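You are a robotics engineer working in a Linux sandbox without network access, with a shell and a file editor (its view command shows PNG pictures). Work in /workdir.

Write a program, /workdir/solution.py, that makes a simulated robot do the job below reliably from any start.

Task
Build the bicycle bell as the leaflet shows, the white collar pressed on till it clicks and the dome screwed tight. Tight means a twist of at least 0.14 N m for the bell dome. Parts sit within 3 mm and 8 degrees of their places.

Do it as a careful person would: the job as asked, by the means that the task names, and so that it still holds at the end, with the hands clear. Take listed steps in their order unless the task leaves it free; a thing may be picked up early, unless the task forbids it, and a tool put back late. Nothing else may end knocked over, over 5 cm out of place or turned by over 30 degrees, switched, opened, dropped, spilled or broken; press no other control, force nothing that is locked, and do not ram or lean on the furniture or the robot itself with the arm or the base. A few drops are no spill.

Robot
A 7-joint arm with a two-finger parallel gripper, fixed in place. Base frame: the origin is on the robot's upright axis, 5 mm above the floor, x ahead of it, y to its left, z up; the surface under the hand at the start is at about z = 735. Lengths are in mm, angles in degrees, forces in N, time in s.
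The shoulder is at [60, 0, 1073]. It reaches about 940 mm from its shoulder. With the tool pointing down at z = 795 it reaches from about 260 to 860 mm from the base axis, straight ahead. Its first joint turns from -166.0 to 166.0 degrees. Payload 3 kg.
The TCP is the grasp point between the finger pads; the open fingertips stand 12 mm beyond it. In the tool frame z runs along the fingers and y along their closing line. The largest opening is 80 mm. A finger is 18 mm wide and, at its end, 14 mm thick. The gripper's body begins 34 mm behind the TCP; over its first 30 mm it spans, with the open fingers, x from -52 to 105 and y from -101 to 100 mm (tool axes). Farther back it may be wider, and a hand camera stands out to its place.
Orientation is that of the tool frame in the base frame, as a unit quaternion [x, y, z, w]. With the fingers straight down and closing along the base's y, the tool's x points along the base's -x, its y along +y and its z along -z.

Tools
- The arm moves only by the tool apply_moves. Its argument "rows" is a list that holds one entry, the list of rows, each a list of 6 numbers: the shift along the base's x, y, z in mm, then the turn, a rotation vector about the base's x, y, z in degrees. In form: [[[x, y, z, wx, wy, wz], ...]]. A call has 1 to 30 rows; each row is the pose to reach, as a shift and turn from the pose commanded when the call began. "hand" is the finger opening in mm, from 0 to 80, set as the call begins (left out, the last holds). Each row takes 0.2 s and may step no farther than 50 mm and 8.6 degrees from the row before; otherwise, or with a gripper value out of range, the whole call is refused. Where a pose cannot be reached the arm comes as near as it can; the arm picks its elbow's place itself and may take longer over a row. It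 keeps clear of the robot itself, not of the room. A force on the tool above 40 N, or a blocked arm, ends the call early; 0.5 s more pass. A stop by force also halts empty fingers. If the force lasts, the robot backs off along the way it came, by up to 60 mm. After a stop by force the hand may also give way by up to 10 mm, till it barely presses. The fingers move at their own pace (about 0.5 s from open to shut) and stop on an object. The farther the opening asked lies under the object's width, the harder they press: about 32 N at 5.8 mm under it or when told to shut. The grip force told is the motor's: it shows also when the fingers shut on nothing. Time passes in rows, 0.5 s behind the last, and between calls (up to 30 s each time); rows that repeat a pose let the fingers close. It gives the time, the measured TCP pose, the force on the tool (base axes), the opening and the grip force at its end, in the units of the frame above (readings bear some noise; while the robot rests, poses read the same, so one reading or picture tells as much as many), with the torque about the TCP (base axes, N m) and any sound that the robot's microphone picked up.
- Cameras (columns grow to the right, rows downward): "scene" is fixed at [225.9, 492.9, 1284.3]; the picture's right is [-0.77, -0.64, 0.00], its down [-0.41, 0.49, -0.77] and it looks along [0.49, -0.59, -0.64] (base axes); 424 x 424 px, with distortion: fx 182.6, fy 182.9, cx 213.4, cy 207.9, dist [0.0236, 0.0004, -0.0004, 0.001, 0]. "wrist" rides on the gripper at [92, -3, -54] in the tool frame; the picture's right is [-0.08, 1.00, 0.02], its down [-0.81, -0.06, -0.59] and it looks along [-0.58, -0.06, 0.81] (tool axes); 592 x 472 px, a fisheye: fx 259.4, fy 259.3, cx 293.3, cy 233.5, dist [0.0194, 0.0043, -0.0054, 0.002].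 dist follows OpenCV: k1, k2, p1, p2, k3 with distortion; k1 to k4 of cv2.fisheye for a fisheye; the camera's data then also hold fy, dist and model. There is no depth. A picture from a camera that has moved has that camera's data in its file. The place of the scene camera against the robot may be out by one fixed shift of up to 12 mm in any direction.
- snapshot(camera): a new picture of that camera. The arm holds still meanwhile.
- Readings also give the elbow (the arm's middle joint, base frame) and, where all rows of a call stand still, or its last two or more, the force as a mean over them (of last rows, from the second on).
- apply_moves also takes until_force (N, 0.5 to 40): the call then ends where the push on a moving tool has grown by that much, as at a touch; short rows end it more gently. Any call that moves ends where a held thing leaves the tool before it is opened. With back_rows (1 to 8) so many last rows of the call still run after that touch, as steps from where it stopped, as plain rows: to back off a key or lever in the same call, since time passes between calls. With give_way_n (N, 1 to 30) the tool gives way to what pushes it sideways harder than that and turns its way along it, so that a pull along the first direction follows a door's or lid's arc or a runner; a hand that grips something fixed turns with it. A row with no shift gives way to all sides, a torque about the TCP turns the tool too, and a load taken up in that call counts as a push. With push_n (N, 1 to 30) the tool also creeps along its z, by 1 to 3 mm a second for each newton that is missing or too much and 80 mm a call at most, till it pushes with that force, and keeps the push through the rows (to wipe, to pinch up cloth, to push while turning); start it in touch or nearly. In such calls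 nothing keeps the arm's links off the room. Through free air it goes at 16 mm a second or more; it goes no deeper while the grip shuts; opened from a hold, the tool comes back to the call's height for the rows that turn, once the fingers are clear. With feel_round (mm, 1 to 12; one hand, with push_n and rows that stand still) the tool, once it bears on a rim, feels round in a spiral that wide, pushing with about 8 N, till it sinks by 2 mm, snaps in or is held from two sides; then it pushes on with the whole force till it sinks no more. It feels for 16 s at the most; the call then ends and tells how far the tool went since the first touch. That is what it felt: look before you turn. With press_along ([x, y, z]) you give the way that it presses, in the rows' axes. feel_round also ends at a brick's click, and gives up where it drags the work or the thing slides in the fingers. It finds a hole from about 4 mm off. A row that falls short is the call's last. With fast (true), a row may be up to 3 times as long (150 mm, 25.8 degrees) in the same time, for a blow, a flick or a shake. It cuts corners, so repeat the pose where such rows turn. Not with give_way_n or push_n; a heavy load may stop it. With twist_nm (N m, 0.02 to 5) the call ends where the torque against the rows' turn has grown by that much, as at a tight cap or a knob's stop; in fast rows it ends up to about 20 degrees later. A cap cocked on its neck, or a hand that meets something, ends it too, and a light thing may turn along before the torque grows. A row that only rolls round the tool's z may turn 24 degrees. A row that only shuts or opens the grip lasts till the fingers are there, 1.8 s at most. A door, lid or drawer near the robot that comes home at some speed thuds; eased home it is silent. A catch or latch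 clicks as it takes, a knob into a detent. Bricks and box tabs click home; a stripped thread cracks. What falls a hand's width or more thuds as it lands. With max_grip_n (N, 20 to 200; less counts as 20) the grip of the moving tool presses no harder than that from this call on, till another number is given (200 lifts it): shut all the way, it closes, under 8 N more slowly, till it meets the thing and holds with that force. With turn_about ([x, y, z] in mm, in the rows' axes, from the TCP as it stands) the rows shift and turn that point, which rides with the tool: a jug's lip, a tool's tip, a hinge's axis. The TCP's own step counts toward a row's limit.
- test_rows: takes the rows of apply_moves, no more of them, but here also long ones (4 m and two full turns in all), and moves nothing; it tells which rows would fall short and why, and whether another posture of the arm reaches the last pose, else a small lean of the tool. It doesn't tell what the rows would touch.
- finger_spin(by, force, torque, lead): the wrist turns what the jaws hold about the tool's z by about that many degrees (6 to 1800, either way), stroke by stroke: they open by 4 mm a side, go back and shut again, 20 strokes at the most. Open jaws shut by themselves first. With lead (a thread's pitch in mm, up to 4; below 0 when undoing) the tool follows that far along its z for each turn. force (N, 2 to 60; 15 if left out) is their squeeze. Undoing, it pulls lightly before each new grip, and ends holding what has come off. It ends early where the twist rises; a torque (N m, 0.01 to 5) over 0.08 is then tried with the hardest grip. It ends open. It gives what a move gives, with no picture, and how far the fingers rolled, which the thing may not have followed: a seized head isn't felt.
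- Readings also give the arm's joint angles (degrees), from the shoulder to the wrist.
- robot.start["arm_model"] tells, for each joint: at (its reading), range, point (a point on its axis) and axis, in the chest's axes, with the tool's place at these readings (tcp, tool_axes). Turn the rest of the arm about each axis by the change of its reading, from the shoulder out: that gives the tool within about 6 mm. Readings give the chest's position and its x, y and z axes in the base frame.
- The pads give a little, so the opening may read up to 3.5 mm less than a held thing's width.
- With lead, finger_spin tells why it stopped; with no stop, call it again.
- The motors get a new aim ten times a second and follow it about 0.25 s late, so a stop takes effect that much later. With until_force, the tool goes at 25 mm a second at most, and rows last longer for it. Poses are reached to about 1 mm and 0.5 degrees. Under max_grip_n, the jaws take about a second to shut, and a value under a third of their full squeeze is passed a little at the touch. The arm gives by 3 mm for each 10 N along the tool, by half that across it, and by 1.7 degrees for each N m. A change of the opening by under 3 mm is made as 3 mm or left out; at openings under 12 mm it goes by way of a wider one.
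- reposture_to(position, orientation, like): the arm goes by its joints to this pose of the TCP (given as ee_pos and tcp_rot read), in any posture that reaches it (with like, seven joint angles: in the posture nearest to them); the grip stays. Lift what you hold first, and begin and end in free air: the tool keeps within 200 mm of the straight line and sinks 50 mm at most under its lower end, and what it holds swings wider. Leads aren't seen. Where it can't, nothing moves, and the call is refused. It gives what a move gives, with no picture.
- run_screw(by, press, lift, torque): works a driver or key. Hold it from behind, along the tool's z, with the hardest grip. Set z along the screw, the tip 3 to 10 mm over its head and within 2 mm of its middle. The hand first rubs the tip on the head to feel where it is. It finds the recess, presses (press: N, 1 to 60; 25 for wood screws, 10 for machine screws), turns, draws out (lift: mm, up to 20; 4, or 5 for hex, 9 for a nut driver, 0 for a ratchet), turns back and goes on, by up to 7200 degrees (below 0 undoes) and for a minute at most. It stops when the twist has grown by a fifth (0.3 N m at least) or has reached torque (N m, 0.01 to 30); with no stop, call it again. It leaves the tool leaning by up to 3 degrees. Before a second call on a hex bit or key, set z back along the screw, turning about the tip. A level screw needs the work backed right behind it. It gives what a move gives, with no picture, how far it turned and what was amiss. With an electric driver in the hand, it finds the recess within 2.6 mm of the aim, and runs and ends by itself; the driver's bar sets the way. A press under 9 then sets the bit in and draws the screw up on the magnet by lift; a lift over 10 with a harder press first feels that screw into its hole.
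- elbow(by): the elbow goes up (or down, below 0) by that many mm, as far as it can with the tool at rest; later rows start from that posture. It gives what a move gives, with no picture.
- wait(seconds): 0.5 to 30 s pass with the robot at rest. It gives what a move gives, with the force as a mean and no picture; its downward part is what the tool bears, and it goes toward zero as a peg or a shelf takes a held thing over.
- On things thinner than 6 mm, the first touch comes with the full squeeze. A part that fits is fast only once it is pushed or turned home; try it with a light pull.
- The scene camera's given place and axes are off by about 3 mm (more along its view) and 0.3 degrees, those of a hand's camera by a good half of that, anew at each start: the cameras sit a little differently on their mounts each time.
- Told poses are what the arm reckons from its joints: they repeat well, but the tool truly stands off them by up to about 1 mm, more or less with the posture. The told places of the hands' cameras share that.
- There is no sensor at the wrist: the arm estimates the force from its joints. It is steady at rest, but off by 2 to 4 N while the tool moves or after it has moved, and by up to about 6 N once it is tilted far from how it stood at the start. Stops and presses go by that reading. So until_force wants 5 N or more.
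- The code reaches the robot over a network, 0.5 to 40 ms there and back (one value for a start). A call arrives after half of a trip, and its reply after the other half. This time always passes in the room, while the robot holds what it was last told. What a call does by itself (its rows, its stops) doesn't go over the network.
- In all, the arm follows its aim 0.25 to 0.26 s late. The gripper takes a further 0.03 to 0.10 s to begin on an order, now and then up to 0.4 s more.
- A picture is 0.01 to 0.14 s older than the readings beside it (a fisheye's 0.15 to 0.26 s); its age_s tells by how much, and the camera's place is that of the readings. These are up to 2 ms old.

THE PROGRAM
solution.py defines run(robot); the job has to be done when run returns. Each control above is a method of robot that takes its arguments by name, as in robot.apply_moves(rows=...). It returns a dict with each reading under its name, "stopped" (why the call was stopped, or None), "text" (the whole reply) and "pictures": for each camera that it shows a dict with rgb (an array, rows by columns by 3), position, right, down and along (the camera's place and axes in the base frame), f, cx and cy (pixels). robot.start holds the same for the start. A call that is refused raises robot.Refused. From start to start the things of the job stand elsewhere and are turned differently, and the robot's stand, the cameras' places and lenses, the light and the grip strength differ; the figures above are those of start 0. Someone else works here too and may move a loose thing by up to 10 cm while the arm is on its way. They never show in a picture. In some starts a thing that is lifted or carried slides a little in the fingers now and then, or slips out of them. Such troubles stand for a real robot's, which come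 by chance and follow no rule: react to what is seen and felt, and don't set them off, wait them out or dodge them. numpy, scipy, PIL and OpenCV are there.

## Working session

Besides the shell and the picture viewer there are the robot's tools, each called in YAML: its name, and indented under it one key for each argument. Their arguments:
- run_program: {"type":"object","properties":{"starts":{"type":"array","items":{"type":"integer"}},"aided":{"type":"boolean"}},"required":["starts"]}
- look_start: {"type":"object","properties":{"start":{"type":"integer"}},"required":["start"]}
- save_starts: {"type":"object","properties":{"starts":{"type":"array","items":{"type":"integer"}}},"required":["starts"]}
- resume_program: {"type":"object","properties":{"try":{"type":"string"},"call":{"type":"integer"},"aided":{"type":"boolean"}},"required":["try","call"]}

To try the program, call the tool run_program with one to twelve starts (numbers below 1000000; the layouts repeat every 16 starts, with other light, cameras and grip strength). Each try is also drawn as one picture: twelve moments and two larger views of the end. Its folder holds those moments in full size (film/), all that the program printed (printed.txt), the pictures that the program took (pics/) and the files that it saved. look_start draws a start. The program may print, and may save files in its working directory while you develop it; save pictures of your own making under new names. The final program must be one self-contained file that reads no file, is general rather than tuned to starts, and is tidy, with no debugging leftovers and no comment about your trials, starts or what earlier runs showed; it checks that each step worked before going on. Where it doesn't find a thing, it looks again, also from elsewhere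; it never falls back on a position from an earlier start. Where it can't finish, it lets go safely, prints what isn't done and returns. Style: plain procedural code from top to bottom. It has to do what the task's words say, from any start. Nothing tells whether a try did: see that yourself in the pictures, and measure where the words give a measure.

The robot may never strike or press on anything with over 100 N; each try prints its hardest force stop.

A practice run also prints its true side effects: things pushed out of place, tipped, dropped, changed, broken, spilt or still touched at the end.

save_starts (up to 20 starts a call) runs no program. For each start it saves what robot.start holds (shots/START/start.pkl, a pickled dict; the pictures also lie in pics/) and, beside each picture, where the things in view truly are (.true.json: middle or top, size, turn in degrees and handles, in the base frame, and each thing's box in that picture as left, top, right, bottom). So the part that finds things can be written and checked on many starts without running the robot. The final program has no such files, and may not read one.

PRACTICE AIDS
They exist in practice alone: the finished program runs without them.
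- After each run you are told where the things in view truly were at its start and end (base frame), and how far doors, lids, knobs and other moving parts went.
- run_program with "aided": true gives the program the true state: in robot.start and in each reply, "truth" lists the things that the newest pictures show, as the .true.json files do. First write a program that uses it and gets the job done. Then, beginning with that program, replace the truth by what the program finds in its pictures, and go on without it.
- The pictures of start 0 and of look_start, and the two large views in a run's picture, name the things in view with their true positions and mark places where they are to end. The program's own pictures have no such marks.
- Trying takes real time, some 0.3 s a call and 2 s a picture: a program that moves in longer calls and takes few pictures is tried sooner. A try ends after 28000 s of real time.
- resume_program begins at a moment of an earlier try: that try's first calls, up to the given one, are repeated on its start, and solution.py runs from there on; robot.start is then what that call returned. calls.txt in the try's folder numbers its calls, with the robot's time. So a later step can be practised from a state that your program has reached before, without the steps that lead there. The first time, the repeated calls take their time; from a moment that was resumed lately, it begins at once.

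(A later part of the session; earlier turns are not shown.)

```bash
cd /workdir && cat src/10_head.py src/20_models.py src/25_parts.py src/30_vision.py
```

```text
"""Builds the bicycle bell: lever, gear, striker arm, two rings, collar, dome.

Things are found by fitting the edges of simple solid models to wrist pictures.
Poses are 4 x 4 matrices in the base frame; lengths are in mm, angles in degrees.
"""
import functools
import itertools
from types import SimpleNamespace

import cv2
import numpy as np
from scipy.optimize import least_squares
from scipy.spatial import ConvexHull
from scipy.spatial.distance import cdist
from scipy.spatial.transform import Rotation

UP = np.array([0.0, 0.0, 1.0])


class Mishap(Exception):
    """A step went wrong, and can be tried again."""


class GiveUp(Exception):
    """The job can't be carried on."""


# ---------------------------------------------------------------- poses

def shift(x=0.0, y=0.0, z=0.0):
    pose = np.eye(4)
    pose[:3, 3] = x, y, z
    return pose


def turn(x=0.0, y=0.0, z=0.0):
    pose = np.eye(4)
    pose[:3, :3] = cv2.Rodrigues(np.radians([float(x), float(y), float(z)]))[0]
    return pose


def nudged(pose, by=(0, 0, 0), about=(0, 0, 0)):
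    """The pose shifted along, and turned on the spot about, the base axes."""
    result = turn(*about) @ pose
    result[:3, 3] = pose[:3, 3] + by
    return result


def apply(pose, points):
    return np.asarray(points, float) @ pose[:3, :3].T + pose[:3, 3]


def inverse(pose):
    return np.linalg.inv(pose)


def bearing(vector):
    return np.degrees(np.arctan2(vector[1], vector[0]))


def wrap(angle, period=360.0):
    return (angle + period / 2) % period - period / 2


def tilt_of(pose):
    return np.degrees(np.arccos(np.clip(pose[2, 2], -1, 1)))


def difference(start, goal):
    """The shift and the rotation vector, in base axes, that lead from one pose to the other."""
    spin = Rotation.from_matrix(goal[:3, :3] @ start[:3, :3].T).as_rotvec(degrees=True)
    return np.r_[goal[:3, 3] - start[:3, 3], spin]


def distance(one, other):
    return np.linalg.norm(one[:3, 3] - other[:3, 3])


def hand_pose(point, heading, lean=0.0):
    """Fingers down at the point, the camera looking toward heading; lean swings the fingers that way."""
    return shift(*point) @ turn(z=heading) @ turn(y=180 - lean)


def heading_of(tool):
    return bearing(tool[:, 1]) - 90


# ---------------------------------------------------------------- solid models

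def polar(radius, angles):
    angles = np.radians(angles)
    return radius * np.stack([np.cos(angles), np.sin(angles)], -1)


def prism(outline, low, high):
    return np.array([(x, y, z) for x, y in outline for z in (low, high)], float)


def box(xs, ys, zs):
    return np.array(list(itertools.product(xs, ys, zs)), float)


def lathe(profile, at=(0, 0), sides=24):
    """A round body about an upright axis, from (radius, height) pairs."""
    angles = np.arange(sides) * 360 / sides
    return np.array([(x, y, z) for radius, z in profile
                     for x, y in polar(radius / np.cos(np.pi / sides), angles) + at])


def solid(pieces, circles=(), colour=None, spacing=1.0):
    """Samples the edges of a union of convex pieces.

    circles are the mouths of holes: (radius, height, +1 on top or -1 beneath).
    colour holds the ranges of lightness, redness and yellowness, as logarithms against the board's blue.
    """
    hulls = [ConvexHull(piece) for piece in pieces]
    planes = [np.unique(hull.equations.round(5), axis=0) for hull in hulls]
    samples, flesh = [], []
    for index, hull in enumerate(hulls):
        rows = []
        for face, others in enumerate(hull.neighbors):
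            for corner, other in enumerate(others):
                one, two = hull.equations[[face, other], :3]
                if other > face and one @ two < 0.9999:
                    a, b = hull.points[np.delete(hull.simplices[face], corner)]
                    length = np.linalg.norm(b - a)
                    count = max(1, round(length / spacing))
                    rows += [(a + (b - a) * (i + 0.5) / count, (b - a) / length, one, two) for i in range(count)]
        rows = np.array(rows)
        flesh.append(0.7 * rows[:, 0] + 0.3 * hull.points.mean(0))
        for other, side in itertools.product(planes[:index] + planes[index + 1:], (0.2, -0.2)):
            beside = rows[:, 0] + side * (rows[:, 2] - rows[:, 3])
            rows = rows[(beside @ other[:, :3].T + other[:, 3]).max(1) > 0]
        samples.append(rows)
    for radius, height, side in circles:
        samples.append(np.array([((radius * c, radius * s, height), (-s, c, 0), side * UP, np.zeros(3))
                                 for c, s in polar(1, np.arange(0, 360, 20))]))
    flesh = np.vstack(flesh)
    return {"edges": np.vstack(samples), "planes": planes, "corners": np.vstack(pieces), "colour": colour,
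            "flesh": flesh[::1 + len(flesh) // 50]}


def inside(model, points):
    columns = np.vstack([points.T, np.ones(len(points))])
    return np.any([(planes @ columns).max(0) < 0 for planes in model["planes"]], axis=0)


# The stand and the board have their origin on the board's top face, x along the bar, y toward the leaflet.
TABLE = 735.0           # roughly, in the base frame
BOARD_THICKNESS = 12.0
PLATE_TOP = 19.5
FLOOR = 62.4            # the dish's floor above the board
RIM = FLOOR + 4.0
PIN_TOP = FLOOR + 6.6
POST_TOP = FLOOR + 24.2
LEVER_PIN = (-13.0, -6.0)
GEAR_PIN = (0.0, 14.0)
ARM_PIN = 16.0
PITCH = 0.8
THREAD = 1440           # about how far the dome turns before it is home

STAND = solid(
    [box((-59, 59), (-42, 42), (0, PLATE_TOP)),
     apply(shift(z=44) @ turn(y=90), lathe([(10.8, -58), (10.8, 58)])),
     box((-53, -43), (-14, 14), (PLATE_TOP, 44)), box((43, 53), (-14, 14), (PLATE_TOP, 44)),
     lathe([(27.5, FLOOR - 2), (27.5, FLOOR)], sides=48),
     lathe([(2.5, FLOOR), (2.5, POST_TOP - 1.5), (1.3, POST_TOP)], sides=16)]
    + [lathe([(1.8, FLOOR), (1.8, PIN_TOP - 1.5), (0.8, PIN_TOP)], pin, 12) for pin in (LEVER_PIN, GEAR_PIN)]
    + [prism([*polar(26.0, [a, a + 8]), *polar(27.55, [a, a + 8])], FLOOR, RIM) for a in range(238, 566, 8)],
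    spacing=2.5)
PLATE = solid([box((-61, 61), (-44, 44), (0, PLATE_TOP))], spacing=2.5)  # with its rounded rim, which hardly shows
BOARD = solid([box((-230, 230), (-120, 120), (-0.1, 0))], spacing=6.0)
PEGS = np.array([(-168, 50, 9.1), (-105, 50, 9.1), (100, 50, 10.1), (107.5, -55, 10.1), (163.3, -55, 10.1)])
BLOCK = np.array([-157.8, -55.3, 8.3])
HANDLE = [(-45, 0), (-45, 21), (-42, 29), (-34, 32), (34, 32), (42, 29), (45, 21), (45, 0)]
# Low edges of the block and the board: x, y, the heights of foot and top, and the way they face.
PROPS = [(BLOCK[0] + x, BLOCK[1] + y, 0, BLOCK[2], bearing((x, y))) for x, y in ((0, -17), (20, 0), (0, 17), (-20, 0))]
PROPS += [(x, -120, -BOARD_THICKNESS, 0, -90) for x in (-150, 0, 150)]
ROD = lathe([(1.2, -3), (3.2, -1), (3.2, 1), (1.2, 3)], sides=8)
KIT = solid([box((-230, 230), (-120, 120), (-BOARD_THICKNESS, 0)), box((-20, 20), (-17, 17), (-8.3, 0)) + BLOCK]
            + [lathe([(4.8, 0), (4.8, z)], (x, y), 12) for x, y, z in PEGS]
            + [np.vstack([ROD + (x, *a), ROD + (x, *b)]) for x in (-222.3, 222.3) for a, b in zip(HANDLE, HANDLE[1:])],
            spacing=4.0)
ROOM = solid([box((-500, 500), (-500, 400), (-80, -BOARD_THICKNESS)),
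              np.array([(x, *yz) for x in (-260, 260) for yz in ((132, -12), (400, -12), (266, 260))])], spacing=20.0)

# A part has its origin at the lower end of its bore.
LEVER = solid([lathe([(4.5, 0), (4.5, 6)]), box((-29, 0), (-3.5, 3.5), (0, 2.4)),
               box((-31, -28.5), (-7, 7), (0, 12)), prism([(0, -2), (0, 2), *polar(19.5, [-6, 6, 18, 30])], 0, 2.4)],
              [(2.3, 6, 1), (2.3, 0, -1)], [(-2, -0.4), (0.15, 0.5), (0.2, 0.75)])
GEAR = solid([lathe([(9.7, 3), (9.7, 6.2)], sides=48), lathe([(3.7, 0), (3.7, 3)])],
             [(2.1, 6.2, 1), (2.1, 0, -1)], [(-1.8, 1.2), (0.25, 0.85), (0.85, 4)])
GEAR["edges"] = GEAR["edges"][abs(np.hypot(*GEAR["edges"][:, 0, :2].T) - 3.7) > 1]  # the pinion hardly shows
ARM = solid([box((-21.5, 21.5), (-4.9, 4.9), (7.5, 10)), lathe([(6, 7.5), (6, 10)]), lathe([(4.7, 0), (4.7, 7.5)])]
            + [lathe([(1.6, 10), (1.6, 14.8), (0.7, 16)], (x, 0), 10) for x in (-ARM_PIN, ARM_PIN)],
            [(2.7, 10, 1), (2.7, 0, -1)], [(-1.8, 0.8), (0.6, 4), (0.2, 3)])
RING = solid([lathe([(6.5, 0), (6.5, 4)], sides=40)],
             [(2.3, 4, 1), (2.3, 0, -1)], [(-0.6, 1.5), (0.15, 0.45), (0.18, 0.6)])
COLLAR = solid([lathe([(6, 0), (6, 7)], sides=40)],
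               [(2.6, 7, 1), (2.6, 0, -1)], [(-0.1, 1.5), (0.15, 0.42), (0.18, 0.5)])
DOME = solid([lathe([(29, 0), (29, 7.5), (28.3, 10), (26.8, 13.3), (24.8, 16), (21.5, 18.8), (16, 21), (8, 22.2)],
                    sides=72)], [], [(-1.5, 0.8), (-2, 0.05), (0.15, 1.2)], spacing=3.0)

# A finger's pad, in tool axes, with its face at y = 0. Its end is rounded.
TIP = 12.0
CORNER = 5.2
PAD_OUTLINE = [(side * x, z) for side in (-1, 1)
               for x, z in [(8.9, -5.6), *(polar(CORNER, [0, 30, 60, 90]) + (8.9 - CORNER, TIP - CORNER))]]
PAD = solid([np.array([(x, y, z) for x, z in PAD_OUTLINE for y in (0, 8.7)])])
HAND_BODY = [np.vstack([box((-21, 21), (-101, 101), [-34]), box((-32, 32), (-103, 103), [-105])]),
             box((-52, 0), (-16, 16), (-80, -42)), box((-55, 70), (-101, 101), (-200, -105)),
             np.array([(x, y, z) for x, z in ((96, -45), (108, -65), (85, -85), (25, -100), (25, -85), (72, -56))
                       for y in (-20, 20)])]


@functools.lru_cache
def hand_model(width, spread, margin):
    """The hand as it opens from width by spread, grown by the margin everywhere but at the fingertips."""
    out, room = spread / 2 + margin, 2 * margin
    pad = np.array([(x + margin * np.sign(x), y, z) for x, z in PAD_OUTLINE for y in (0, 14 + out)])
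    shank = np.vstack([box((-9 - margin, 9 + margin), (8, 16 + out), [-5]),
                       box((-10.5 - margin, 10.5 + margin), (12, 27 + out), (-22, -34))])
    fingers = [(piece + (0, width / 2, 0)) * (1, side, 1) for piece in (pad, shank) for side in (-1, 1)]
    body = [(piece[:, None] + box(*[(-room, room)] * 3)).reshape(-1, 3) for piece in HAND_BODY]
    return solid(fingers + body if margin else fingers, spacing=10.0)


def list_parts():
    """The parts in the leaflet's order.

    seat: its place on the stand. entry: how far above the seat its bore meets the pin.
    period: the turn after which it looks the same (0 if round). heading: the hand's best heading over the stand.
    holder: the kit's peg for it, where it is looked for first. rests: the ways it can lie on a flat face.
    grips, the best first: (x and z of the gripped point, closing axis, width, the fingertips' depth under the point).
    end: where it is pinched to turn it straight, if it can swing round.
    """
    def part(name, model, seat, pin_top, period, heading, holder, rests, grips, end=None):
        return SimpleNamespace(name=name, model=model, seat=seat, entry=pin_top - seat[2, 3], period=period,
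                               heading=heading, holder=holder, rests=[turn(), *rests], grips=grips, end=end,
                               pose=None, doubted=np.eye(4), bumps=0, taken=False, done=False)

    return [
        part("lever", LEVER, shift(*LEVER_PIN, FLOOR) @ turn(z=61), PIN_TOP, 360, 61, None,
             [turn(y=169), turn(x=90) @ turn(z=-5), turn(x=-90) @ turn(z=-3)],
             [(-4, 4.2, 1, 9, 2.2), (-5.7, 2, 0, 50.5, 4), (-29.7, 6, 1, 14, 4), (0, 3, 2, 6, 4)], (-29.7, 0, 6)),
        part("gear", GEAR, shift(*GEAR_PIN, FLOOR), PIN_TOP, 0, 90, PEGS[1],
             [turn(x=180), turn(x=90)], [(0, 4.6, 1, 19.5, 2.8), (0, 3.1, 2, 6.2, 2)]),
        part("striker arm", ARM, shift(z=FLOOR), POST_TOP, 180, 90, PEGS[0],
             [turn(x=76), turn(x=132)],
             [(0, 9, 0, 43, 4.5), (0, 9, 1, 12, 3), (16, 9, 1, 9.8, 3), (-16, 9, 1, 9.8, 3), (0, 5, 2, 10, 4)],
             (18, 0, 8.3)),
        *[part(f"{side} ring", RING, shift(x, 0, FLOOR + 10), FLOOR + 16, 0, 180, peg,
               [turn(x=90)], [(0, 2, 1, 13, 4), (0, 2, 2, 4, 3)], (x / 8, 0, -1))
          for side, x, peg in (("left", -ARM_PIN, PEGS[4]), ("right", ARM_PIN, PEGS[3]))],
        part("collar", COLLAR, shift(z=FLOOR + 10), POST_TOP, 0, 180, PEGS[2],
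             [turn(x=90)], [(0, 3.5, 1, 12, 2.9), (0, 3.5, 2, 7, 3), (0, 5.5, 1, 12, 1)]),
        part("dome", DOME, shift(z=FLOOR + 8), FLOOR + 12, 0, 105, None,
             [turn(x=180)], [(0, 5, 1, 58, 3.8)])]


# ---------------------------------------------------------------- pictures

def edge_map(tone, faint):
    """For each pixel, the edge's doubled direction as a vector that is 1 long where the edge is plain."""
    gx, gy = (cv2.Sobel(tone, cv2.CV_32F, dx, 1 - dx) / 8 for dx in (1, 0))
    xx, xy, yy = (gx * gx).sum(2), (gx * gy).sum(2), (gy * gy).sum(2)
    return np.dstack([xx - yy, 2 * xy]) / (xx + yy + faint ** 2)[..., None]


def make_view(picture):
    """A wrist picture with its told camera pose, and a sharp and a soft map of its edges."""
    told = np.eye(4)
    told[:3] = np.transpose([picture[key] for key in ("right", "down", "along", "position")])
    rgb = np.asarray(picture["rgb"], np.float32)
    tone = cv2.GaussianBlur(16 * np.sqrt(rgb + 8), (0, 0), 0.7)
    return {"told": told, "pose": told, "rgb": rgb, "tone": tone,
            "sharp": edge_map(tone, 5), "soft": edge_map(cv2.GaussianBlur(tone, (0, 0), 1.8), 3.5),
            "focal": np.array([picture["f"], picture["fy"]]), "centre": np.array([picture["cx"], picture["cy"]]),
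            "dist": np.r_[np.asarray(picture["dist"])[::-1], 1.0]}


def project(view, points):
    local = (points - view["pose"][:3, 3]) @ view["pose"][:3, :3]
    radius = np.hypot(local[..., 0], local[..., 1]) + 1e-9
    angle = np.arctan2(radius, local[..., 2])
    scale = angle * np.polyval(view["dist"], angle * angle) / radius
    return local[..., :2] * scale[..., None] * view["focal"] + view["centre"]


def framed(view, pixels):
    within = ((pixels > 3) & (pixels < np.array(view["rgb"].shape[1::-1]) - 4)).all(-1)
    return within & (np.linalg.norm(pixels - view["centre"], axis=-1) < 285)


def sample(image, pixels, how=cv2.INTER_LINEAR):
    return cv2.remap(image, pixels.astype(np.float32), None, how)


def hidden(points, eye, model, pose):
    """Which of the points the model hides from the eye."""
    points, eye = apply(inverse(pose), points), apply(inverse(pose), eye)
    result = np.zeros(len(points), bool)
    for planes in model["planes"]:
        height = points @ planes[:, :3].T + planes[:, 3] + 0.1
        slope = (eye - points) @ planes[:, :3].T + 1e-12
        cut = -height / slope
        result |= np.where(slope < 0, cut, 0).max(1, initial=0) < np.where(slope > 0, cut, 1).min(1, initial=1)
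    return result


def seen_edges(view, model, pose, screens=()):
    """The model's edge samples that show in the view, past the (model, pose) screens."""
    eye = view["pose"][:3, 3]
    edges = model["edges"]
    facing = np.einsum("nkc,nc->nk", edges[:, 2:], apply(inverse(pose), eye) - edges[:, 0]) > 0
    sharp = (edges[:, 2] * edges[:, 3]).sum(1) < 0.65
    edges = edges[(facing[:, 0] != facing[:, 1]) | (facing.all(1) & sharp)]
    for screen in [(model, pose), *screens]:
        edges = edges[~hidden(apply(pose, edges[:, 0]), eye, *screen)]
    return edges[framed(view, project(view, apply(pose, edges[:, 0])))]


def trace(view, edges, pose):
    """Where edge samples lie in the picture, and their normals there."""
    pixels = project(view, apply(pose, edges[:, 0]))
    along = project(view, apply(pose, edges[:, 0] + 0.1 * edges[:, 1])) - pixels
    along /= np.linalg.norm(along, axis=1, keepdims=True) + 1e-9
    return pixels, along[:, ::-1] * [1, -1]


def tint(view, pixels):
    red, green, blue = np.moveaxis(np.log((sample(view["rgb"], pixels) + 8) / (view["blue"] + 8)), -1, 0)
    return np.stack([(red + green + blue) / 3, red - green, (red + green) / 2 - blue], -1)


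def likeness(view, points, model):
    """How much the picture has the model's colour at the points, from 0 to 1."""
    pixels = project(view, points)
    colour, (low, high) = tint(view, pixels), np.transpose(model["colour"])
    margin = np.minimum(colour - low, high - colour) / (0.3, 0.12, 0.15)
    return np.clip(1 + margin, 0, 1).prod(-1) * framed(view, pixels)


def agreement(view, model, pose, shifts, screens, detail):
    """For each shift of the pose, how well the model's edges and its colour agree with the view."""
    edges = seen_edges(view, model, pose, screens)
    flesh = apply(pose, model["flesh"])
    for screen in screens:
        flesh = flesh[~hidden(flesh, view["pose"][:3, 3], *screen)]
    if len(edges) < 12 or not len(flesh):
        return np.zeros((2, len(shifts)))
    edges, flesh = edges[::1 + len(edges) // detail], flesh[::1 + 3 * len(flesh) // detail]
    nx, ny = trace(view, edges, pose)[1].T
    scores = []
    for some in np.array_split(shifts[:, None], 1 + len(shifts) // 2000):
        grain = sample(view["soft" if model is GEAR else "sharp"], project(view, apply(pose, edges[:, 0]) + some))
        scores.append([(grain[..., 0] * (nx * nx - ny * ny) + grain[..., 1] * 2 * nx * ny).mean(1),
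                       likeness(view, flesh + some, model).mean(1) if model["colour"] else np.ones(len(some))])
    return np.hstack(scores)


def match(views, model, pose, shifts=np.zeros((1, 3)), screens=(), detail=150):
    """For each shift of the pose, how well it fits the views: 1 at best, 0 by chance. Glare may spoil some colour."""
    outline, colour = np.mean([agreement(view, model, pose, shifts, screens, detail) for view in views], axis=0)
    return outline * np.clip(1.6 * colour, 0.3, 1)


def grid(reach, step, heights=(0,)):
    steps = np.arange(-round(reach / step), round(reach / step) + 1) * step
    return box(steps, steps, heights)


def search(views, model, poses, shifts, screens=(), detail=150):
    """The best of the poses at the best of the shifts, as (score, pose)."""
    scores = np.array([match(views, model, pose, shifts, screens, detail) for pose in poses])
    which, where = np.unravel_index(scores.argmax(), scores.shape)
    return scores.max(), nudged(poses[which], shifts[where])


def best_of(fits):
    return max(fits, key=lambda fit: fit[0])


def snap_edges(view, model, pose, reach, screens=()):
    """Pairs the model's edge samples with the picture's edges within reach pixels."""
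    edges = seen_edges(view, model, pose, screens)
    if not len(edges):
        return edges[:, 0], np.zeros((0, 2)), np.zeros((0, 2))
    pixels, normals = trace(view, edges, pose)
    steps = np.arange(-reach - 1, reach + 1.01, 0.25)
    profile = sample(view["tone"], pixels[:, None] + steps[:, None] * normals[:, None], cv2.INTER_CUBIC)
    slope = np.linalg.norm(profile[:, 6:] - profile[:, :-6], axis=2)
    before, here, after, steps = slope[:, :-2], slope[:, 1:-1], slope[:, 2:], steps[4:-4]
    merit = (here >= before) * (here > after) * here / (here + 12) * np.exp(-(steps / reach) ** 2)
    offsets = steps + 0.125 * (before - after) / np.minimum(before - 2 * here + after, -1e-6)
    best = np.arange(len(edges)), merit.argmax(1)
    found = pixels + np.clip(offsets[best], -reach, reach)[:, None] * normals
    return edges[:, 0], found, normals * merit[best][:, None]


def misfit(view, pose, pairs):
    points, found, normals = pairs
    return ((project(view, apply(pose, points)) - found) * normals).sum(1)


def refine(views, model, pose, freedom, screens=(), reaches=(3, 2, 1.5)):
    """Fits the pose to the pictures; freedom is how far it may be off in x, y, z and about them."""
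    freedom, change = np.array(freedom, float), np.zeros(6)

    def posed(change):
        return nudged(pose, *np.split(change * freedom, 2))

    for reach in reaches:
        pairs = [snap_edges(view, model, posed(change), reach, screens) for view in views]
        change = least_squares(
            lambda c: np.concatenate([0.5 * c] + [misfit(v, posed(c), p) for v, p in zip(views, pairs)]),
            change, loss="soft_l1", f_scale=0.3, max_nfev=12).x
    return match(views, model, posed(change), screens=screens)[0], posed(change)


def rate_poses(view, model, turns, places):
    """A quick and tolerant score for each of many poses, from the outline and the colour."""
    edges = model["edges"][::1 + len(model["edges"]) // 150]
    eyes = np.einsum("nc,ncd->nd", view["pose"][:3, 3] - places, turns)
    facing = np.einsum("mkc,nmc->knm", edges[:, 2:], eyes[:, None] - edges[:, 0]) > 0
    outline = facing[0] != facing[1]
    points, further, flesh = (some @ turns.transpose(0, 2, 1) + places[:, None]
                              for some in (edges[:, 0], edges[:, 0] + edges[:, 1], model["flesh"]))
    pixels = project(view, points)
    ny, nx = np.moveaxis((project(view, further) - pixels) * [-1, 1], -1, 0)
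    grain = sample(view["soft"], pixels)
    fit = (grain[..., 0] * (nx * nx - ny * ny) + grain[..., 1] * 2 * nx * ny) / (nx * nx + ny * ny + 1e-9)
    return (0.3 + (fit * outline).sum(1) / (outline.sum(1) + 1)) * likeness(view, flesh, model).mean(1)


def search_freely(views, model, point, screens):
    """The best pose near the point, however it is turned, as (score, pose); found by climbing from random poses."""
    random = np.random.default_rng(0)
    centre, size = model["flesh"].mean(0), np.ptp(model["corners"][:, 0])
    turns, middles = Rotation.random(5000, random_state=0).as_matrix(), random.normal(point, 2 + size / 8, (5000, 3))
    family = 1
    for keep, width in zip(np.geomspace(200, 16, 30).astype(int), np.geomspace(1.2, 0.08, 30)):
        scores = sum(rate_poses(view, model, turns, middles - turns @ centre) for view in views).reshape(-1, family)
        best = np.argsort(-scores.max(1))[:keep]
        best, family = best * family + scores.argmax(1)[best], 20
        changes = width * random.normal(0, [0.6, 0.2, 0.2, 3, 3, 3], (keep, family, 6))
        changes = (changes * np.linspace(0, 1.2, family)[:, None]).reshape(-1, 6)
        turns = turns[best.repeat(family)] @ Rotation.from_rotvec(changes[:, :3]).as_matrix()
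        middles = middles[best.repeat(family)] + changes[:, 3:]
    fits = []
    for rotation, place in zip(turns[::family], middles[::family]):
        pose = shift(*place - rotation @ centre)
        pose[:3, :3] = rotation
        fits.append(refine(views, model, pose, (2, 2, 2, 10, 10, 10), screens))
    return best_of(fits)


def blueness(rgb):
    return np.clip(((rgb[..., 2] - rgb[..., 0]) / (rgb[..., 2] + rgb[..., 0] + 20) - 0.03) / 0.08, 0, 1)


def find_board(view, height):
    """The blue board's pose in a wide view, as (score, pose)."""
    cell = 6.0
    steps = np.arange(-110, 111) * cell
    ground = box(steps, steps, [0]).reshape(len(steps), -1, 3) + [*view["pose"][:2, 3], height]
    blue = blueness(sample(view["rgb"], project(view, ground)))
    best = (-1, None)
    for yaw in range(0, 180, 3):
        x, y = np.abs(apply(turn(z=-yaw), grid(300, cell))[:, :2].T.reshape(2, 101, 101))
        inner, outer = (x < 230) & (y < 120), (x < 260) & (y < 150)
        scores = cv2.filter2D(blue, -1, inner / inner.sum() - (outer & ~inner) / (outer & ~inner).sum(),
                              borderType=cv2.BORDER_CONSTANT)
        if scores.max() > best[0]:
            middle = ground.reshape(-1, 3)[scores.argmax()]
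            facing = bearing(middle) - 90
            best = scores.max(), shift(*middle) @ turn(z=facing + wrap(yaw - facing, 180))
    score, pose = refine([view], BOARD, best[1], (30, 30, 30, 0, 0, 5), reaches=(10, 7, 4, 2))
    return min(score, best[0]), pose
```

```bash
cd /workdir && cat src/40_motion.py src/45_plan.py src/50_survey.py
```

```text
# ---------------------------------------------------------------- moving

SHOULDER = np.array([60.0, 0.0, 1073.0])
UPPER_ARM, FOREARM = 327.0, 393.0
EYE = (88, 0, -52)                      # the wrist camera, roughly, in tool axes
SPREAD = 9                              # how much wider than a part the fingers open
APPROACH = np.outer((-0.3, 12, 25, 45, 70), UP)
LEANS = (0, 7, -7, 14, -14, 22, -22, 29, -30, -38, -45)
# For close looks: how far the fingers stand past the point, how high over it, and their lean.
STEEP_LOOKS = ((35, 50, 0), (0, 50, 0), (35, 75, 0), (0, 75, 0), (30, 75, 12), (25, 90, 24), (0, 100, 0),
               (-35, 50, 0), (0, 130, 0), (0, 130, 24))
SLANT_LOOKS = ((-15, 30, 0), (-10, 50, 12), (-5, 75, 24), (-40, 55, 0), (-70, 90, 0))


def note(job, reading):
    """Keeps the reading; raises Mishap if a held part is gone or the move was stopped."""
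    job.reading = reading
    job.tool = shift(*reading["ee_pos"])
    job.tool[:3, :3] = Rotation.from_quat(reading["tcp_rot"]).as_matrix()
    job.clicked |= any(sound in (reading.get("heard") or "") for sound in ("snap", "click"))
    stopped = reading["stopped"] or ""
    if job.hold is not None and ("left the tool" in stopped or reading["grip_width"] < 0.85 * job.width - 3):
        job.hold = None
        raise Mishap("it left the fingers")
    if stopped:
        raise Mishap(stopped)
    return reading


def step(job, change, hold=0, pace=5.3, **options):
    """Shifts and turns the tool with a gentle start and end; hold rows of rest follow."""
    change = np.asarray(change, float)
    length, angle = np.linalg.norm(change[:3]), np.linalg.norm(change[3:])
    count = int(np.ceil(max(1, length / 30, angle / pace, np.sqrt(length / 3))))
    if count + hold > 30:
        step(job, change / 2, **options)
        return step(job, change / 2, hold, **options)
    shares = np.r_[(1 - np.cos(np.linspace(0, np.pi, count + 1)[1:])) / 2, np.ones(hold)]
    return note(job, job.robot.apply_moves(rows=[np.outer(shares, change).tolist()], **options))


def lift(job, height, hold=0):
    return step(job, [0, 0, height, 0, 0, 0], hold)


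def set_fingers(job, opening):
    return step(job, np.zeros(6), hold=2 if opening else 6, hand=opening, max_grip_n=30)["grip_width"]


def wrist_turn(tool):
    """The heading against the arm's plane, counted within the last joint's travel."""
    return wrap(heading_of(tool) - bearing(tool[:, 3]) - 45) + 45


def move(job, goal, hold=0, **options):
    swing = wrist_turn(goal) - wrist_turn(job.tool)
    if abs(swing) > 130:
        step(job, [0, 0, 0, 0, 0, swing - np.sign(swing) * 110], **options)
    return step(job, difference(job.tool, goal), hold, **options)


def aloft(job, tool):
    """The pose raised to where the hand and what it holds pass over everything on the board."""
    lowest = apply(tool, hand_model(60, 0, 1)["corners"])[:, 2].min()
    return nudged(tool, max(job.board[2, 3] + POST_TOP + 18 - lowest, 0) * UP)


def travel(job, goal, **options):
    """Goes up, across and down to the goal; the options apply to the way across."""
    if aloft(job, job.tool)[2, 3] > job.tool[2, 3] + 2:
        move(job, aloft(job, job.tool))
    move(job, aloft(job, goal), **options)
    if aloft(job, goal)[2, 3] > goal[2, 3] + 2:
        move(job, goal)
    if distance(job.tool, goal) > 15:
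        raise Mishap("the arm fell short")


def align(job, goal, slack=0.7):
    """Moves, then works off what the joints' stickiness left over; slack is allowed in height."""
    free = np.array(job.reading["force"])
    move(job, goal, hold=4)
    for attempt in range(8):
        if np.linalg.norm(job.reading["force"] - free) > 9:
            raise Mishap("the hand met something")
        rest = difference(job.tool, goal)
        if np.hypot(*rest[:2]) < 0.3 + 0.04 * attempt and abs(rest[2]) < slack:
            break
        step(job, 0.8 * rest, hold=3)


def lower(job, level, sways=()):
    """Sinks to the level in small steps; returns the height left if something holds the tool up.

    sways are sideways shifts that are tried under that light pressure before giving up.
    """
    aim, free, sways = job.tool[:3, 3].copy(), job.reading["force"][2], list(sways)
    while (left := job.tool[2, 3] - level) > 0.5:
        lag = job.tool[:3, 3] - aim
        if lag[2] < 1.8 or lag[2] < 3.2 and job.reading["force"][2] - free < 5:
            change = -min(1.1, left) * UP
        elif sways:
            change = [*(lag[:2] + sways.pop(0)), 0]
        else:
            lift(job, lag[2] - 0.5, hold=1)
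            return left
        step(job, [*change, 0, 0, 0], hold=1)
        aim += change
    return 0.0


def look(job):
    """A wrist view, taken once the arm has come to rest."""
    note(job, job.robot.wait(seconds=1.0))
    view = make_view(job.robot.snapshot(camera="wrist")["pictures"]["wrist"])
    view.update(pose=view["told"] @ job.mount, blue=job.blue)
    return view


# ---------------------------------------------------------------- choosing where the hand goes

# Cost, extra opening and margin, from roomy to tight; each bump into something rules the tightest out.
ROOM_FOR_FINGERS = ((0, SPREAD, 3), (6, SPREAD, 1), (30, 4, 0.5))


def fixtures(job):
    return [(STAND, job.stand), (KIT, job.board)]


def loose_parts(job, but=None):
    return [(part.model, part.pose) for part in job.parts if part.pose is not None and part is not but]


def obstacles(job, but=None):
    return [*fixtures(job), (PLATE, job.stand), (ROOM, job.board), (job.clutter, job.board), *loose_parts(job, but)]


def raised_points(job, but, level):
    points = np.vstack([apply(pose, model["edges"][:, 0]) for model, pose in obstacles(job, but)])
    return points[points[:, 2] > level]


def collides(model, pose, others):
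    for other, place in others:
        relative = inverse(pose) @ place
        if (inside(model, apply(relative, other["edges"][:, 0])).any()
                or inside(other, apply(inverse(relative), model["corners"])).any()):
            return True
    return False


def is_clear(model, pose, shifts, others):
    return not any(collides(model, nudged(pose, by), others) for by in shifts)


def reachable(tool):
    """Whether the arm is long enough for the pose, and its wrist bends and turns far enough."""
    flange = apply(tool, (0, 0, -207)) - SHOULDER
    out = np.r_[polar(1, bearing(flange)), 0]
    across = out - out @ tool[:3, 2] * tool[:3, 2]
    wrist = flange - 88 * across / np.linalg.norm(across)
    span = np.linalg.norm(wrist)
    bend = np.arccos(np.clip((span ** 2 + FOREARM ** 2 - UPPER_ARM ** 2) / (2 * span * FOREARM), -1, 1))
    dip = bend - np.arcsin(wrist[2] / span) + np.radians(12)
    backward = tool[:3, 2] @ (np.sin(dip) * out + np.cos(dip) * UP)
    return span < 711 and backward < 0.45 and -110 < wrist_turn(tool) < 200


def viewpoints(job, point, stances):
    """Yields places of the hand that give close, unhindered views of the point, each from another side."""
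    others, turns = obstacles(job), []
    for (ahead, height, lean), side in itertools.product(stances, (30, -30, 90, -90, 60, -60, 120, 150, 0)):
        tool = shift(*point) @ turn(z=bearing(point) + side) @ hand_pose((ahead, 0, height), 0, lean)
        eye = apply(tool, EYE)
        if (all(abs(side - other) > 45 for other in turns) and reachable(tool)
                and is_clear(hand_model(60, 0, 4), tool, np.outer((0, 30), UP), others)
                and not any(hidden(point + grid(5, 5, [4]), eye, *other).mean() > 0.3 for other in fixtures(job))):
            turns.append(side)
            yield tool


def lean_of(tool):
    """The lean about the closing line: above 0 with the camera's side low."""
    return np.degrees(np.arctan2(-tool[2, 0], -tool[2, 2]))


def ways_out(job, part):
    """The paths, the shortest first, on which the part gets out from under whatever overhangs it."""
    paths, others = [], fixtures(job)
    roomy = part.pose @ np.diag([1.08, 1.08, 1, 1])
    for length, direction in [(0, 0), *itertools.product((12, 24, 36, 48), range(0, 360, 30))]:
        aside = job.board[:3, :2] @ polar(length, direction)
        path = [aside * share + 3 * UP for share in (0, 0.3, 0.7, 1)] + [aside + up * UP for up in (10, 20, 30, 40)]
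        if not any(collides(part.model, nudged(roomy if by[2] > 3 else part.pose, by), others) for by in path):
            paths.append(path)
            if not length:
                break
    return paths or [[40 * UP]]


def fingertip(lean):
    """Leads from the middle of the fingertips' lowest rounding to the TCP."""
    return shift((CORNER - 8.9) * np.clip(lean / 30, -1, 1), 0, CORNER - TIP)


def grip_choices(job, part):
    """Yields every way to take the part, as (cost, tool pose, grip)."""
    floor = apply(part.pose, part.model["corners"])[:, 2].min()
    target = wrist_turn(job.stand @ hand_pose((0, 0, 0), part.heading))
    for rank, grip in enumerate(part.grips):
        x, z, axis, _, depth = grip
        point = apply(part.pose, (x, 0, z))
        tips = {max(point[2] - depth, level): extra for level, extra in ((point[2] - 1, 40), (floor + 0.8, 5), (0, 0))}
        spins = [0] if part.period or axis == 2 else range(0, 180, 10)
        for spin, side, lean in itertools.product(spins, (1, -1), LEANS):
            closing = side * (part.pose @ turn(z=spin))[:3, axis]
            if abs(closing[2]) > 0.35:
                continue
            hand = turn(z=bearing(closing) - 90) @ turn(x=np.degrees(closing[2]))
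            upright = lean_of(inverse(part.pose) @ hand @ turn(y=180 - lean))
            tilt_left = 120 if axis == 2 else abs(upright - np.clip(upright, min(LEANS), max(LEANS)))
            on_end = part.period > 0 and axis == 1 and tilt_left > 50
            cost = 3 * tilt_left + 200 * on_end + abs(lean) + 100 * abs(closing[2]) + 20 * rank
            for (tip, shallow), aside in itertools.product(tips.items(), (0, -3, 3, -5.5, 5.5)):
                tool = shift(*point[:2], tip + CORNER) @ hand @ shift(x=aside) @ turn(y=180 - lean) @ fingertip(lean)
                yield cost + shallow + 10 * abs(aside) + 0.03 * abs(wrist_turn(tool) - target), tool, grip


def plan_pick(job, part):
    """The best grip that the hand has reach and room for: (tool pose, grip, opening, shift before lifting) or None."""
    others, paths = obstacles(job, part), ways_out(job, part)
    choices = [(cost + extra, tool, grip, spread, margin) for cost, tool, grip in grip_choices(job, part)
               if reachable(tool) for extra, spread, margin in ROOM_FOR_FINGERS[:max(3 - part.bumps, 1)]]
    for _, tool, grip, spread, margin in sorted(choices, key=lambda choice: choice[0]):
        width = grip[3]
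        if is_clear(hand_model(width, spread, margin), tool, APPROACH, others):
            for path in paths:
                if is_clear(hand_model(width, 0, 0.5), tool, path, others):
                    return tool, grip, width + spread, path[-1][:2]
    return None


def plan_drag(job, part):
    """A pose in which the shut fingertips bear on the part, and a shift that slides it into the open."""
    others, centre = obstacles(job, part), middle(part, part.pose)
    raised = raised_points(job, part, job.board[2, 3] + 3)[:, :2]
    points = apply(part.pose, part.model["edges"][:, 0])
    radius = np.ptp(part.model["corners"][:, 1]) / 2
    top = points[np.hypot(*(points - centre)[:, :2].T) < radius + 1, 2].max()

    def merit(by):
        end = centre + by
        off_board = max((np.abs(apply(inverse(job.board), end)[:2]) - (215, 105)).max(), 0)
        return min(np.hypot(*(raised - end[:2]).T).min(), 35) - 0.3 * np.hypot(*end[:2]) - off_board

    spots = centre[:2] + [(0, 0), *polar(0.7 * radius, range(0, 360, 45))]
    tools = [hand_pose([*spot, top + CORNER], bearing(centre) + heading, lean) @ fingertip(lean) @ shift(y=aside)
             for aside, spot, lean, heading in itertools.product((0, 7, -7), spots, LEANS, range(0, 360, 15))]
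    tools = [tool for tool in tools if reachable(tool) and not collides(hand_model(0, 0, 1), tool, others)]
    shifts = [job.stand[:3, :2] @ polar(length, way) for length in (15, 25, 45, 70) for way in range(0, 360, 15)]
    for by in sorted(shifts, key=merit, reverse=True):
        path = np.outer(np.linspace(0, 1, 10), by)
        if is_clear(part.model, nudged(part.pose, 1.5 * UP), path[1:], others):
            for tool in tools:
                if is_clear(hand_model(0, 0, 1), tool, [*path[::-1], *APPROACH], others):
                    return tool, by
    raise GiveUp(f"the {part.name} lies where the hand can't get at it")


def plan_place(job, part):
    """The tool pose that seats the held part and how far above it the fingers must let go."""
    tools = [part.seat @ turn(z=spin) @ inverse(job.hold) for spin in range(0, 360, part.period or 5)]
    others = obstacles(job, part)
    for tool in sorted(tools, key=lambda tool: abs(wrap(heading_of(tool) - part.heading))):
        tool = job.stand @ tool
        if reachable(tool) and tilt_of(tool) > 150:
            for short in np.arange(0, part.entry - 2.1, 0.2):
                if not collides(hand_model(job.width, 5, 0.5), nudged(tool, (short - 0.9) * UP), others):
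                    return tool, short
    raise Mishap("it has to be put down and taken another way")


def resting(job, part, tool, level):
    """The tool pose moved up or down till the held part or a finger is just above the level."""
    points = np.vstack([apply(job.hold, part.model["corners"]), hand_model(job.width, 0, 0)["corners"]])
    return nudged(tool, (level + 0.8 - apply(tool, points)[:, 2].min()) * UP)


def propped(job, part, lean):
    """Yields tool poses, in the board's axes, that stand the held part against a low edge."""
    for x, y, foot, top, outward in PROPS:
        tool = resting(job, part, hand_pose((0, 0, 0), 180 * (lean > 0), lean), foot)
        points = apply(tool @ job.hold, part.model["corners"])
        for gap in (1, 2, 3, 4):
            yield shift(x, y) @ turn(z=outward) @ shift(x=gap - points[points[:, 2] < top, 0].min()) @ tool


def plan_set_down(job, part):
    """A tool pose that puts the held part down as nearly upright as the hand allows.

    A round part that would roll back from there is propped up, to be turned further with the next grip.
    """
    others, upright = obstacles(job, part), lean_of(inverse(job.hold))
    wanted = 0 if abs(job.hold[1, 2]) > 0.7 else np.clip(upright, min(LEANS), max(LEANS))
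    leans = np.linspace(wanted, 0, 8)
    tools = [resting(job, part, hand_pose((x, -97, 0), heading, lean), 0)
             for lean, x, heading in itertools.product(leans, (90, -95, 0), (90, 180, 0, 150, 30, 135, 45, 270))]
    if wanted and not part.period and abs(upright - wanted) > 70:
        tools = [tool for lean in leans[:5] for tool in propped(job, part, lean)] + tools
    for tool in job.board @ tools:
        if (reachable(tool) and is_clear(hand_model(job.width, SPREAD, 1), tool, APPROACH, others)
                and is_clear(part.model, tool @ job.hold, APPROACH, others)):
            return tool
    raise GiveUp(f"there is no room to put the {part.name} down")


# ---------------------------------------------------------------- finding the work

def over_board(job, x=0, y=-40, height=210, heading=90):
    return job.board @ hand_pose((x, y, height), heading)


def look_from(job, tool, opening=80):
    travel(job, tool, hand=opening)
    return look(job)


def look_at_stand(job, heading=90):
    return look_from(job, job.stand @ turn(z=heading) @ hand_pose((20, 0, POST_TOP + 40), 0), 60)


def find_stand(job, view):
    """Finds the stand in a wide view: near its last pose, or else anywhere on the board."""
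    for yaws, shifts in (((-3, 0, 3), grid(15, 1.2, (-8, 0, 8))), (range(-42, 43, 6), grid(120, 2))):
        rough = search([view], STAND, [job.stand @ turn(z=yaw) for yaw in yaws], shifts)[1]
        score, pose = refine([view], STAND, rough, (3, 3, 6, 0, 0, 3))
        if score > 0.3:
            return pose
    raise GiveUp("the stand with the bell's base wasn't found")


def find_clutter(job, view):
    """Large things beside the board, as columns of points: whatever hasn't the table's colour."""
    xs, ys = np.arange(-540, 541, 10), np.arange(-300, 121, 10)
    spots = box(xs, ys, [-BOARD_THICKNESS]).reshape(len(xs), -1, 3)
    pixels = project(view, apply(job.board, spots))
    colour = tint(view, pixels)
    beyond = (np.abs(spots[..., :2]) - (230, 120)).max(-1) * framed(view, pixels)
    table = np.median(colour[(beyond > 20) & (beyond < 70)], axis=0)
    odd = (np.linalg.norm((colour - table) * (0.4, 1, 1), axis=-1) > 0.55) & (beyond > 20)
    odd = cv2.morphologyEx(odd.astype(np.uint8), cv2.MORPH_OPEN, np.ones((7, 7))) > 0
    columns = spots[::2, ::2][odd[::2, ::2]][:, None] + np.outer(range(0, 101, 20), UP)
    return {"edges": columns.reshape(-1, 1, 3), "planes": []}


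def survey(job):
    """Finds the board, looking round if need be, the stand on it and, roughly, the parts."""
    for around in (None, 0, 40, -40, 80, -80, 120, -120):
        if around is not None:
            move(job, hand_pose([*polar(500, around / 2), TABLE + 340], around / 2), hand=80)
            move(job, hand_pose([*polar(500, around), TABLE + 340], around))
        score, job.board = find_board(look(job), TABLE + BOARD_THICKNESS)
        if score > 0.3:
            view = look_from(job, over_board(job))
            score, job.board = find_board(view, job.board[2, 3])
        if score > 0.4:
            break
    else:
        raise GiveUp("the board with the parts wasn't found")
    job.stand = job.board @ shift(y=10)
    job.stand = find_stand(job, view)
    views = calibrate(job)
    view["pose"] = view["told"] @ job.mount
    job.board[2, 3] = job.stand[2, 3]
    job.board = search([view], KIT, [job.board], grid(10, 1))[1]
    job.board = refine([view, *views], KIT, job.board, (2, 2, 0, 0, 0, 1), [(STAND, job.stand)])[1]
    bare = apply(job.board, box(range(-120, 120, 8), range(-110, -50, 8), [0]))
    job.blue = view["blue"] = np.median(sample(view["rgb"], project(view, bare[None]))[0], axis=0)
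    job.first_view = view
    job.clutter = find_clutter(job, look_from(job, over_board(job, y=-170, height=300)))
    for part in job.parts:
        if part.holder is None:
            part.pose = next(iter(sightings(job, view, part)), None)
        else:
            part.pose = job.board @ shift(*part.holder)


def calibrate(job):
    """Views the stand and the fingers from several sides; solves for the stand's pose and the camera's true seat."""
    views, sights = [], []
    for heading in (90, 10, 160, 230):
        view = look_at_stand(job, heading)
        views.append(view)
        rough = search([view], STAND, [job.stand], grid(10, 0.7, (-6, -3, 0, 3, 6)))[1]
        pose = refine([view], STAND, rough, (2, 2, 3, 0, 0, 2))[1]
        job.stand[2, 3] = pose[2, 3]
        sights.append((view, STAND, None, pose))
        for side in (0, 180):
            pad = job.tool @ turn(z=side) @ shift(y=job.reading["grip_width"] / 2)
            rough = search([view], PAD, [pad], grid(8, 0.5))[1]
            sights.append((view, PAD, pad, refine([view], PAD, rough, (2, 2, 2, 0, 0, 0))[1]))

    def settle(change):
        job.mount = shift(*change[:3]) @ turn(*change[3:6])
        for view in views:
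            view["pose"] = view["told"] @ job.mount
        job.stand = nudged(pose, change[6:9], change[9] * UP)
        return [job.stand if fixed is None else fixed for _, _, fixed, _ in sights]

    def residuals(change):
        return np.concatenate([0.3 * change[:3], 3 * change[3:6]] + [
            misfit(sight[0], placed, pair) for sight, placed, pair in zip(sights, settle(change), pairs)])

    change, places = np.zeros(10), [sight[3] for sight in sights]
    for reach in (2, 2, 1.5):
        pairs = [snap_edges(view, model, placed, reach) for (view, model, *_), placed in zip(sights, places)]
        change = least_squares(residuals, change, loss="soft_l1", f_scale=0.3).x
        places = settle(change)
    if match(views, STAND, job.stand)[0] < 0.3:
        raise GiveUp("the views of the stand don't agree")
    return views


def track_stand(job, view, screens):
    """Follows the stand, which is loose; False if it isn't near where it was."""
    screens = [*screens, *[(part.model, part.pose) for part in job.parts if part.done]]
    starts = [search([view], STAND, [job.stand @ turn(z=yaw)], grid(5, 0.4), screens, detail=1000)[1]
              for yaw in (-3, -1.5, 0, 1.5, 3)]
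    score, pose = best_of(refine([view], STAND, start, (1, 1, 0, 0, 0, 2), screens, reaches=(2, 1.5))
                          for start in [job.stand, *starts])
    if score > 0.3:
        move_stand(job, pose)
    return score > 0.3


def move_stand(job, pose):
    for part in job.parts:
        if part.done:
            part.pose = pose @ inverse(job.stand) @ part.pose
    job.stand = pose


def view_of_stand(job, heading=90, screens=()):
    """A close view of the stand, which is looked for anew if it has been moved."""
    for aside in (0, 20, -20):
        view = look_at_stand(job, heading + aside)
        if track_stand(job, view, [(model, job.stand @ seat) for model, seat in screens]):
            return view
        pose = find_stand(job, look_from(job, over_board(job)))
        move_stand(job, nudged(pose, (job.stand[2, 3] - pose[2, 3]) * UP))
    raise GiveUp("the stand can't be made out")
```

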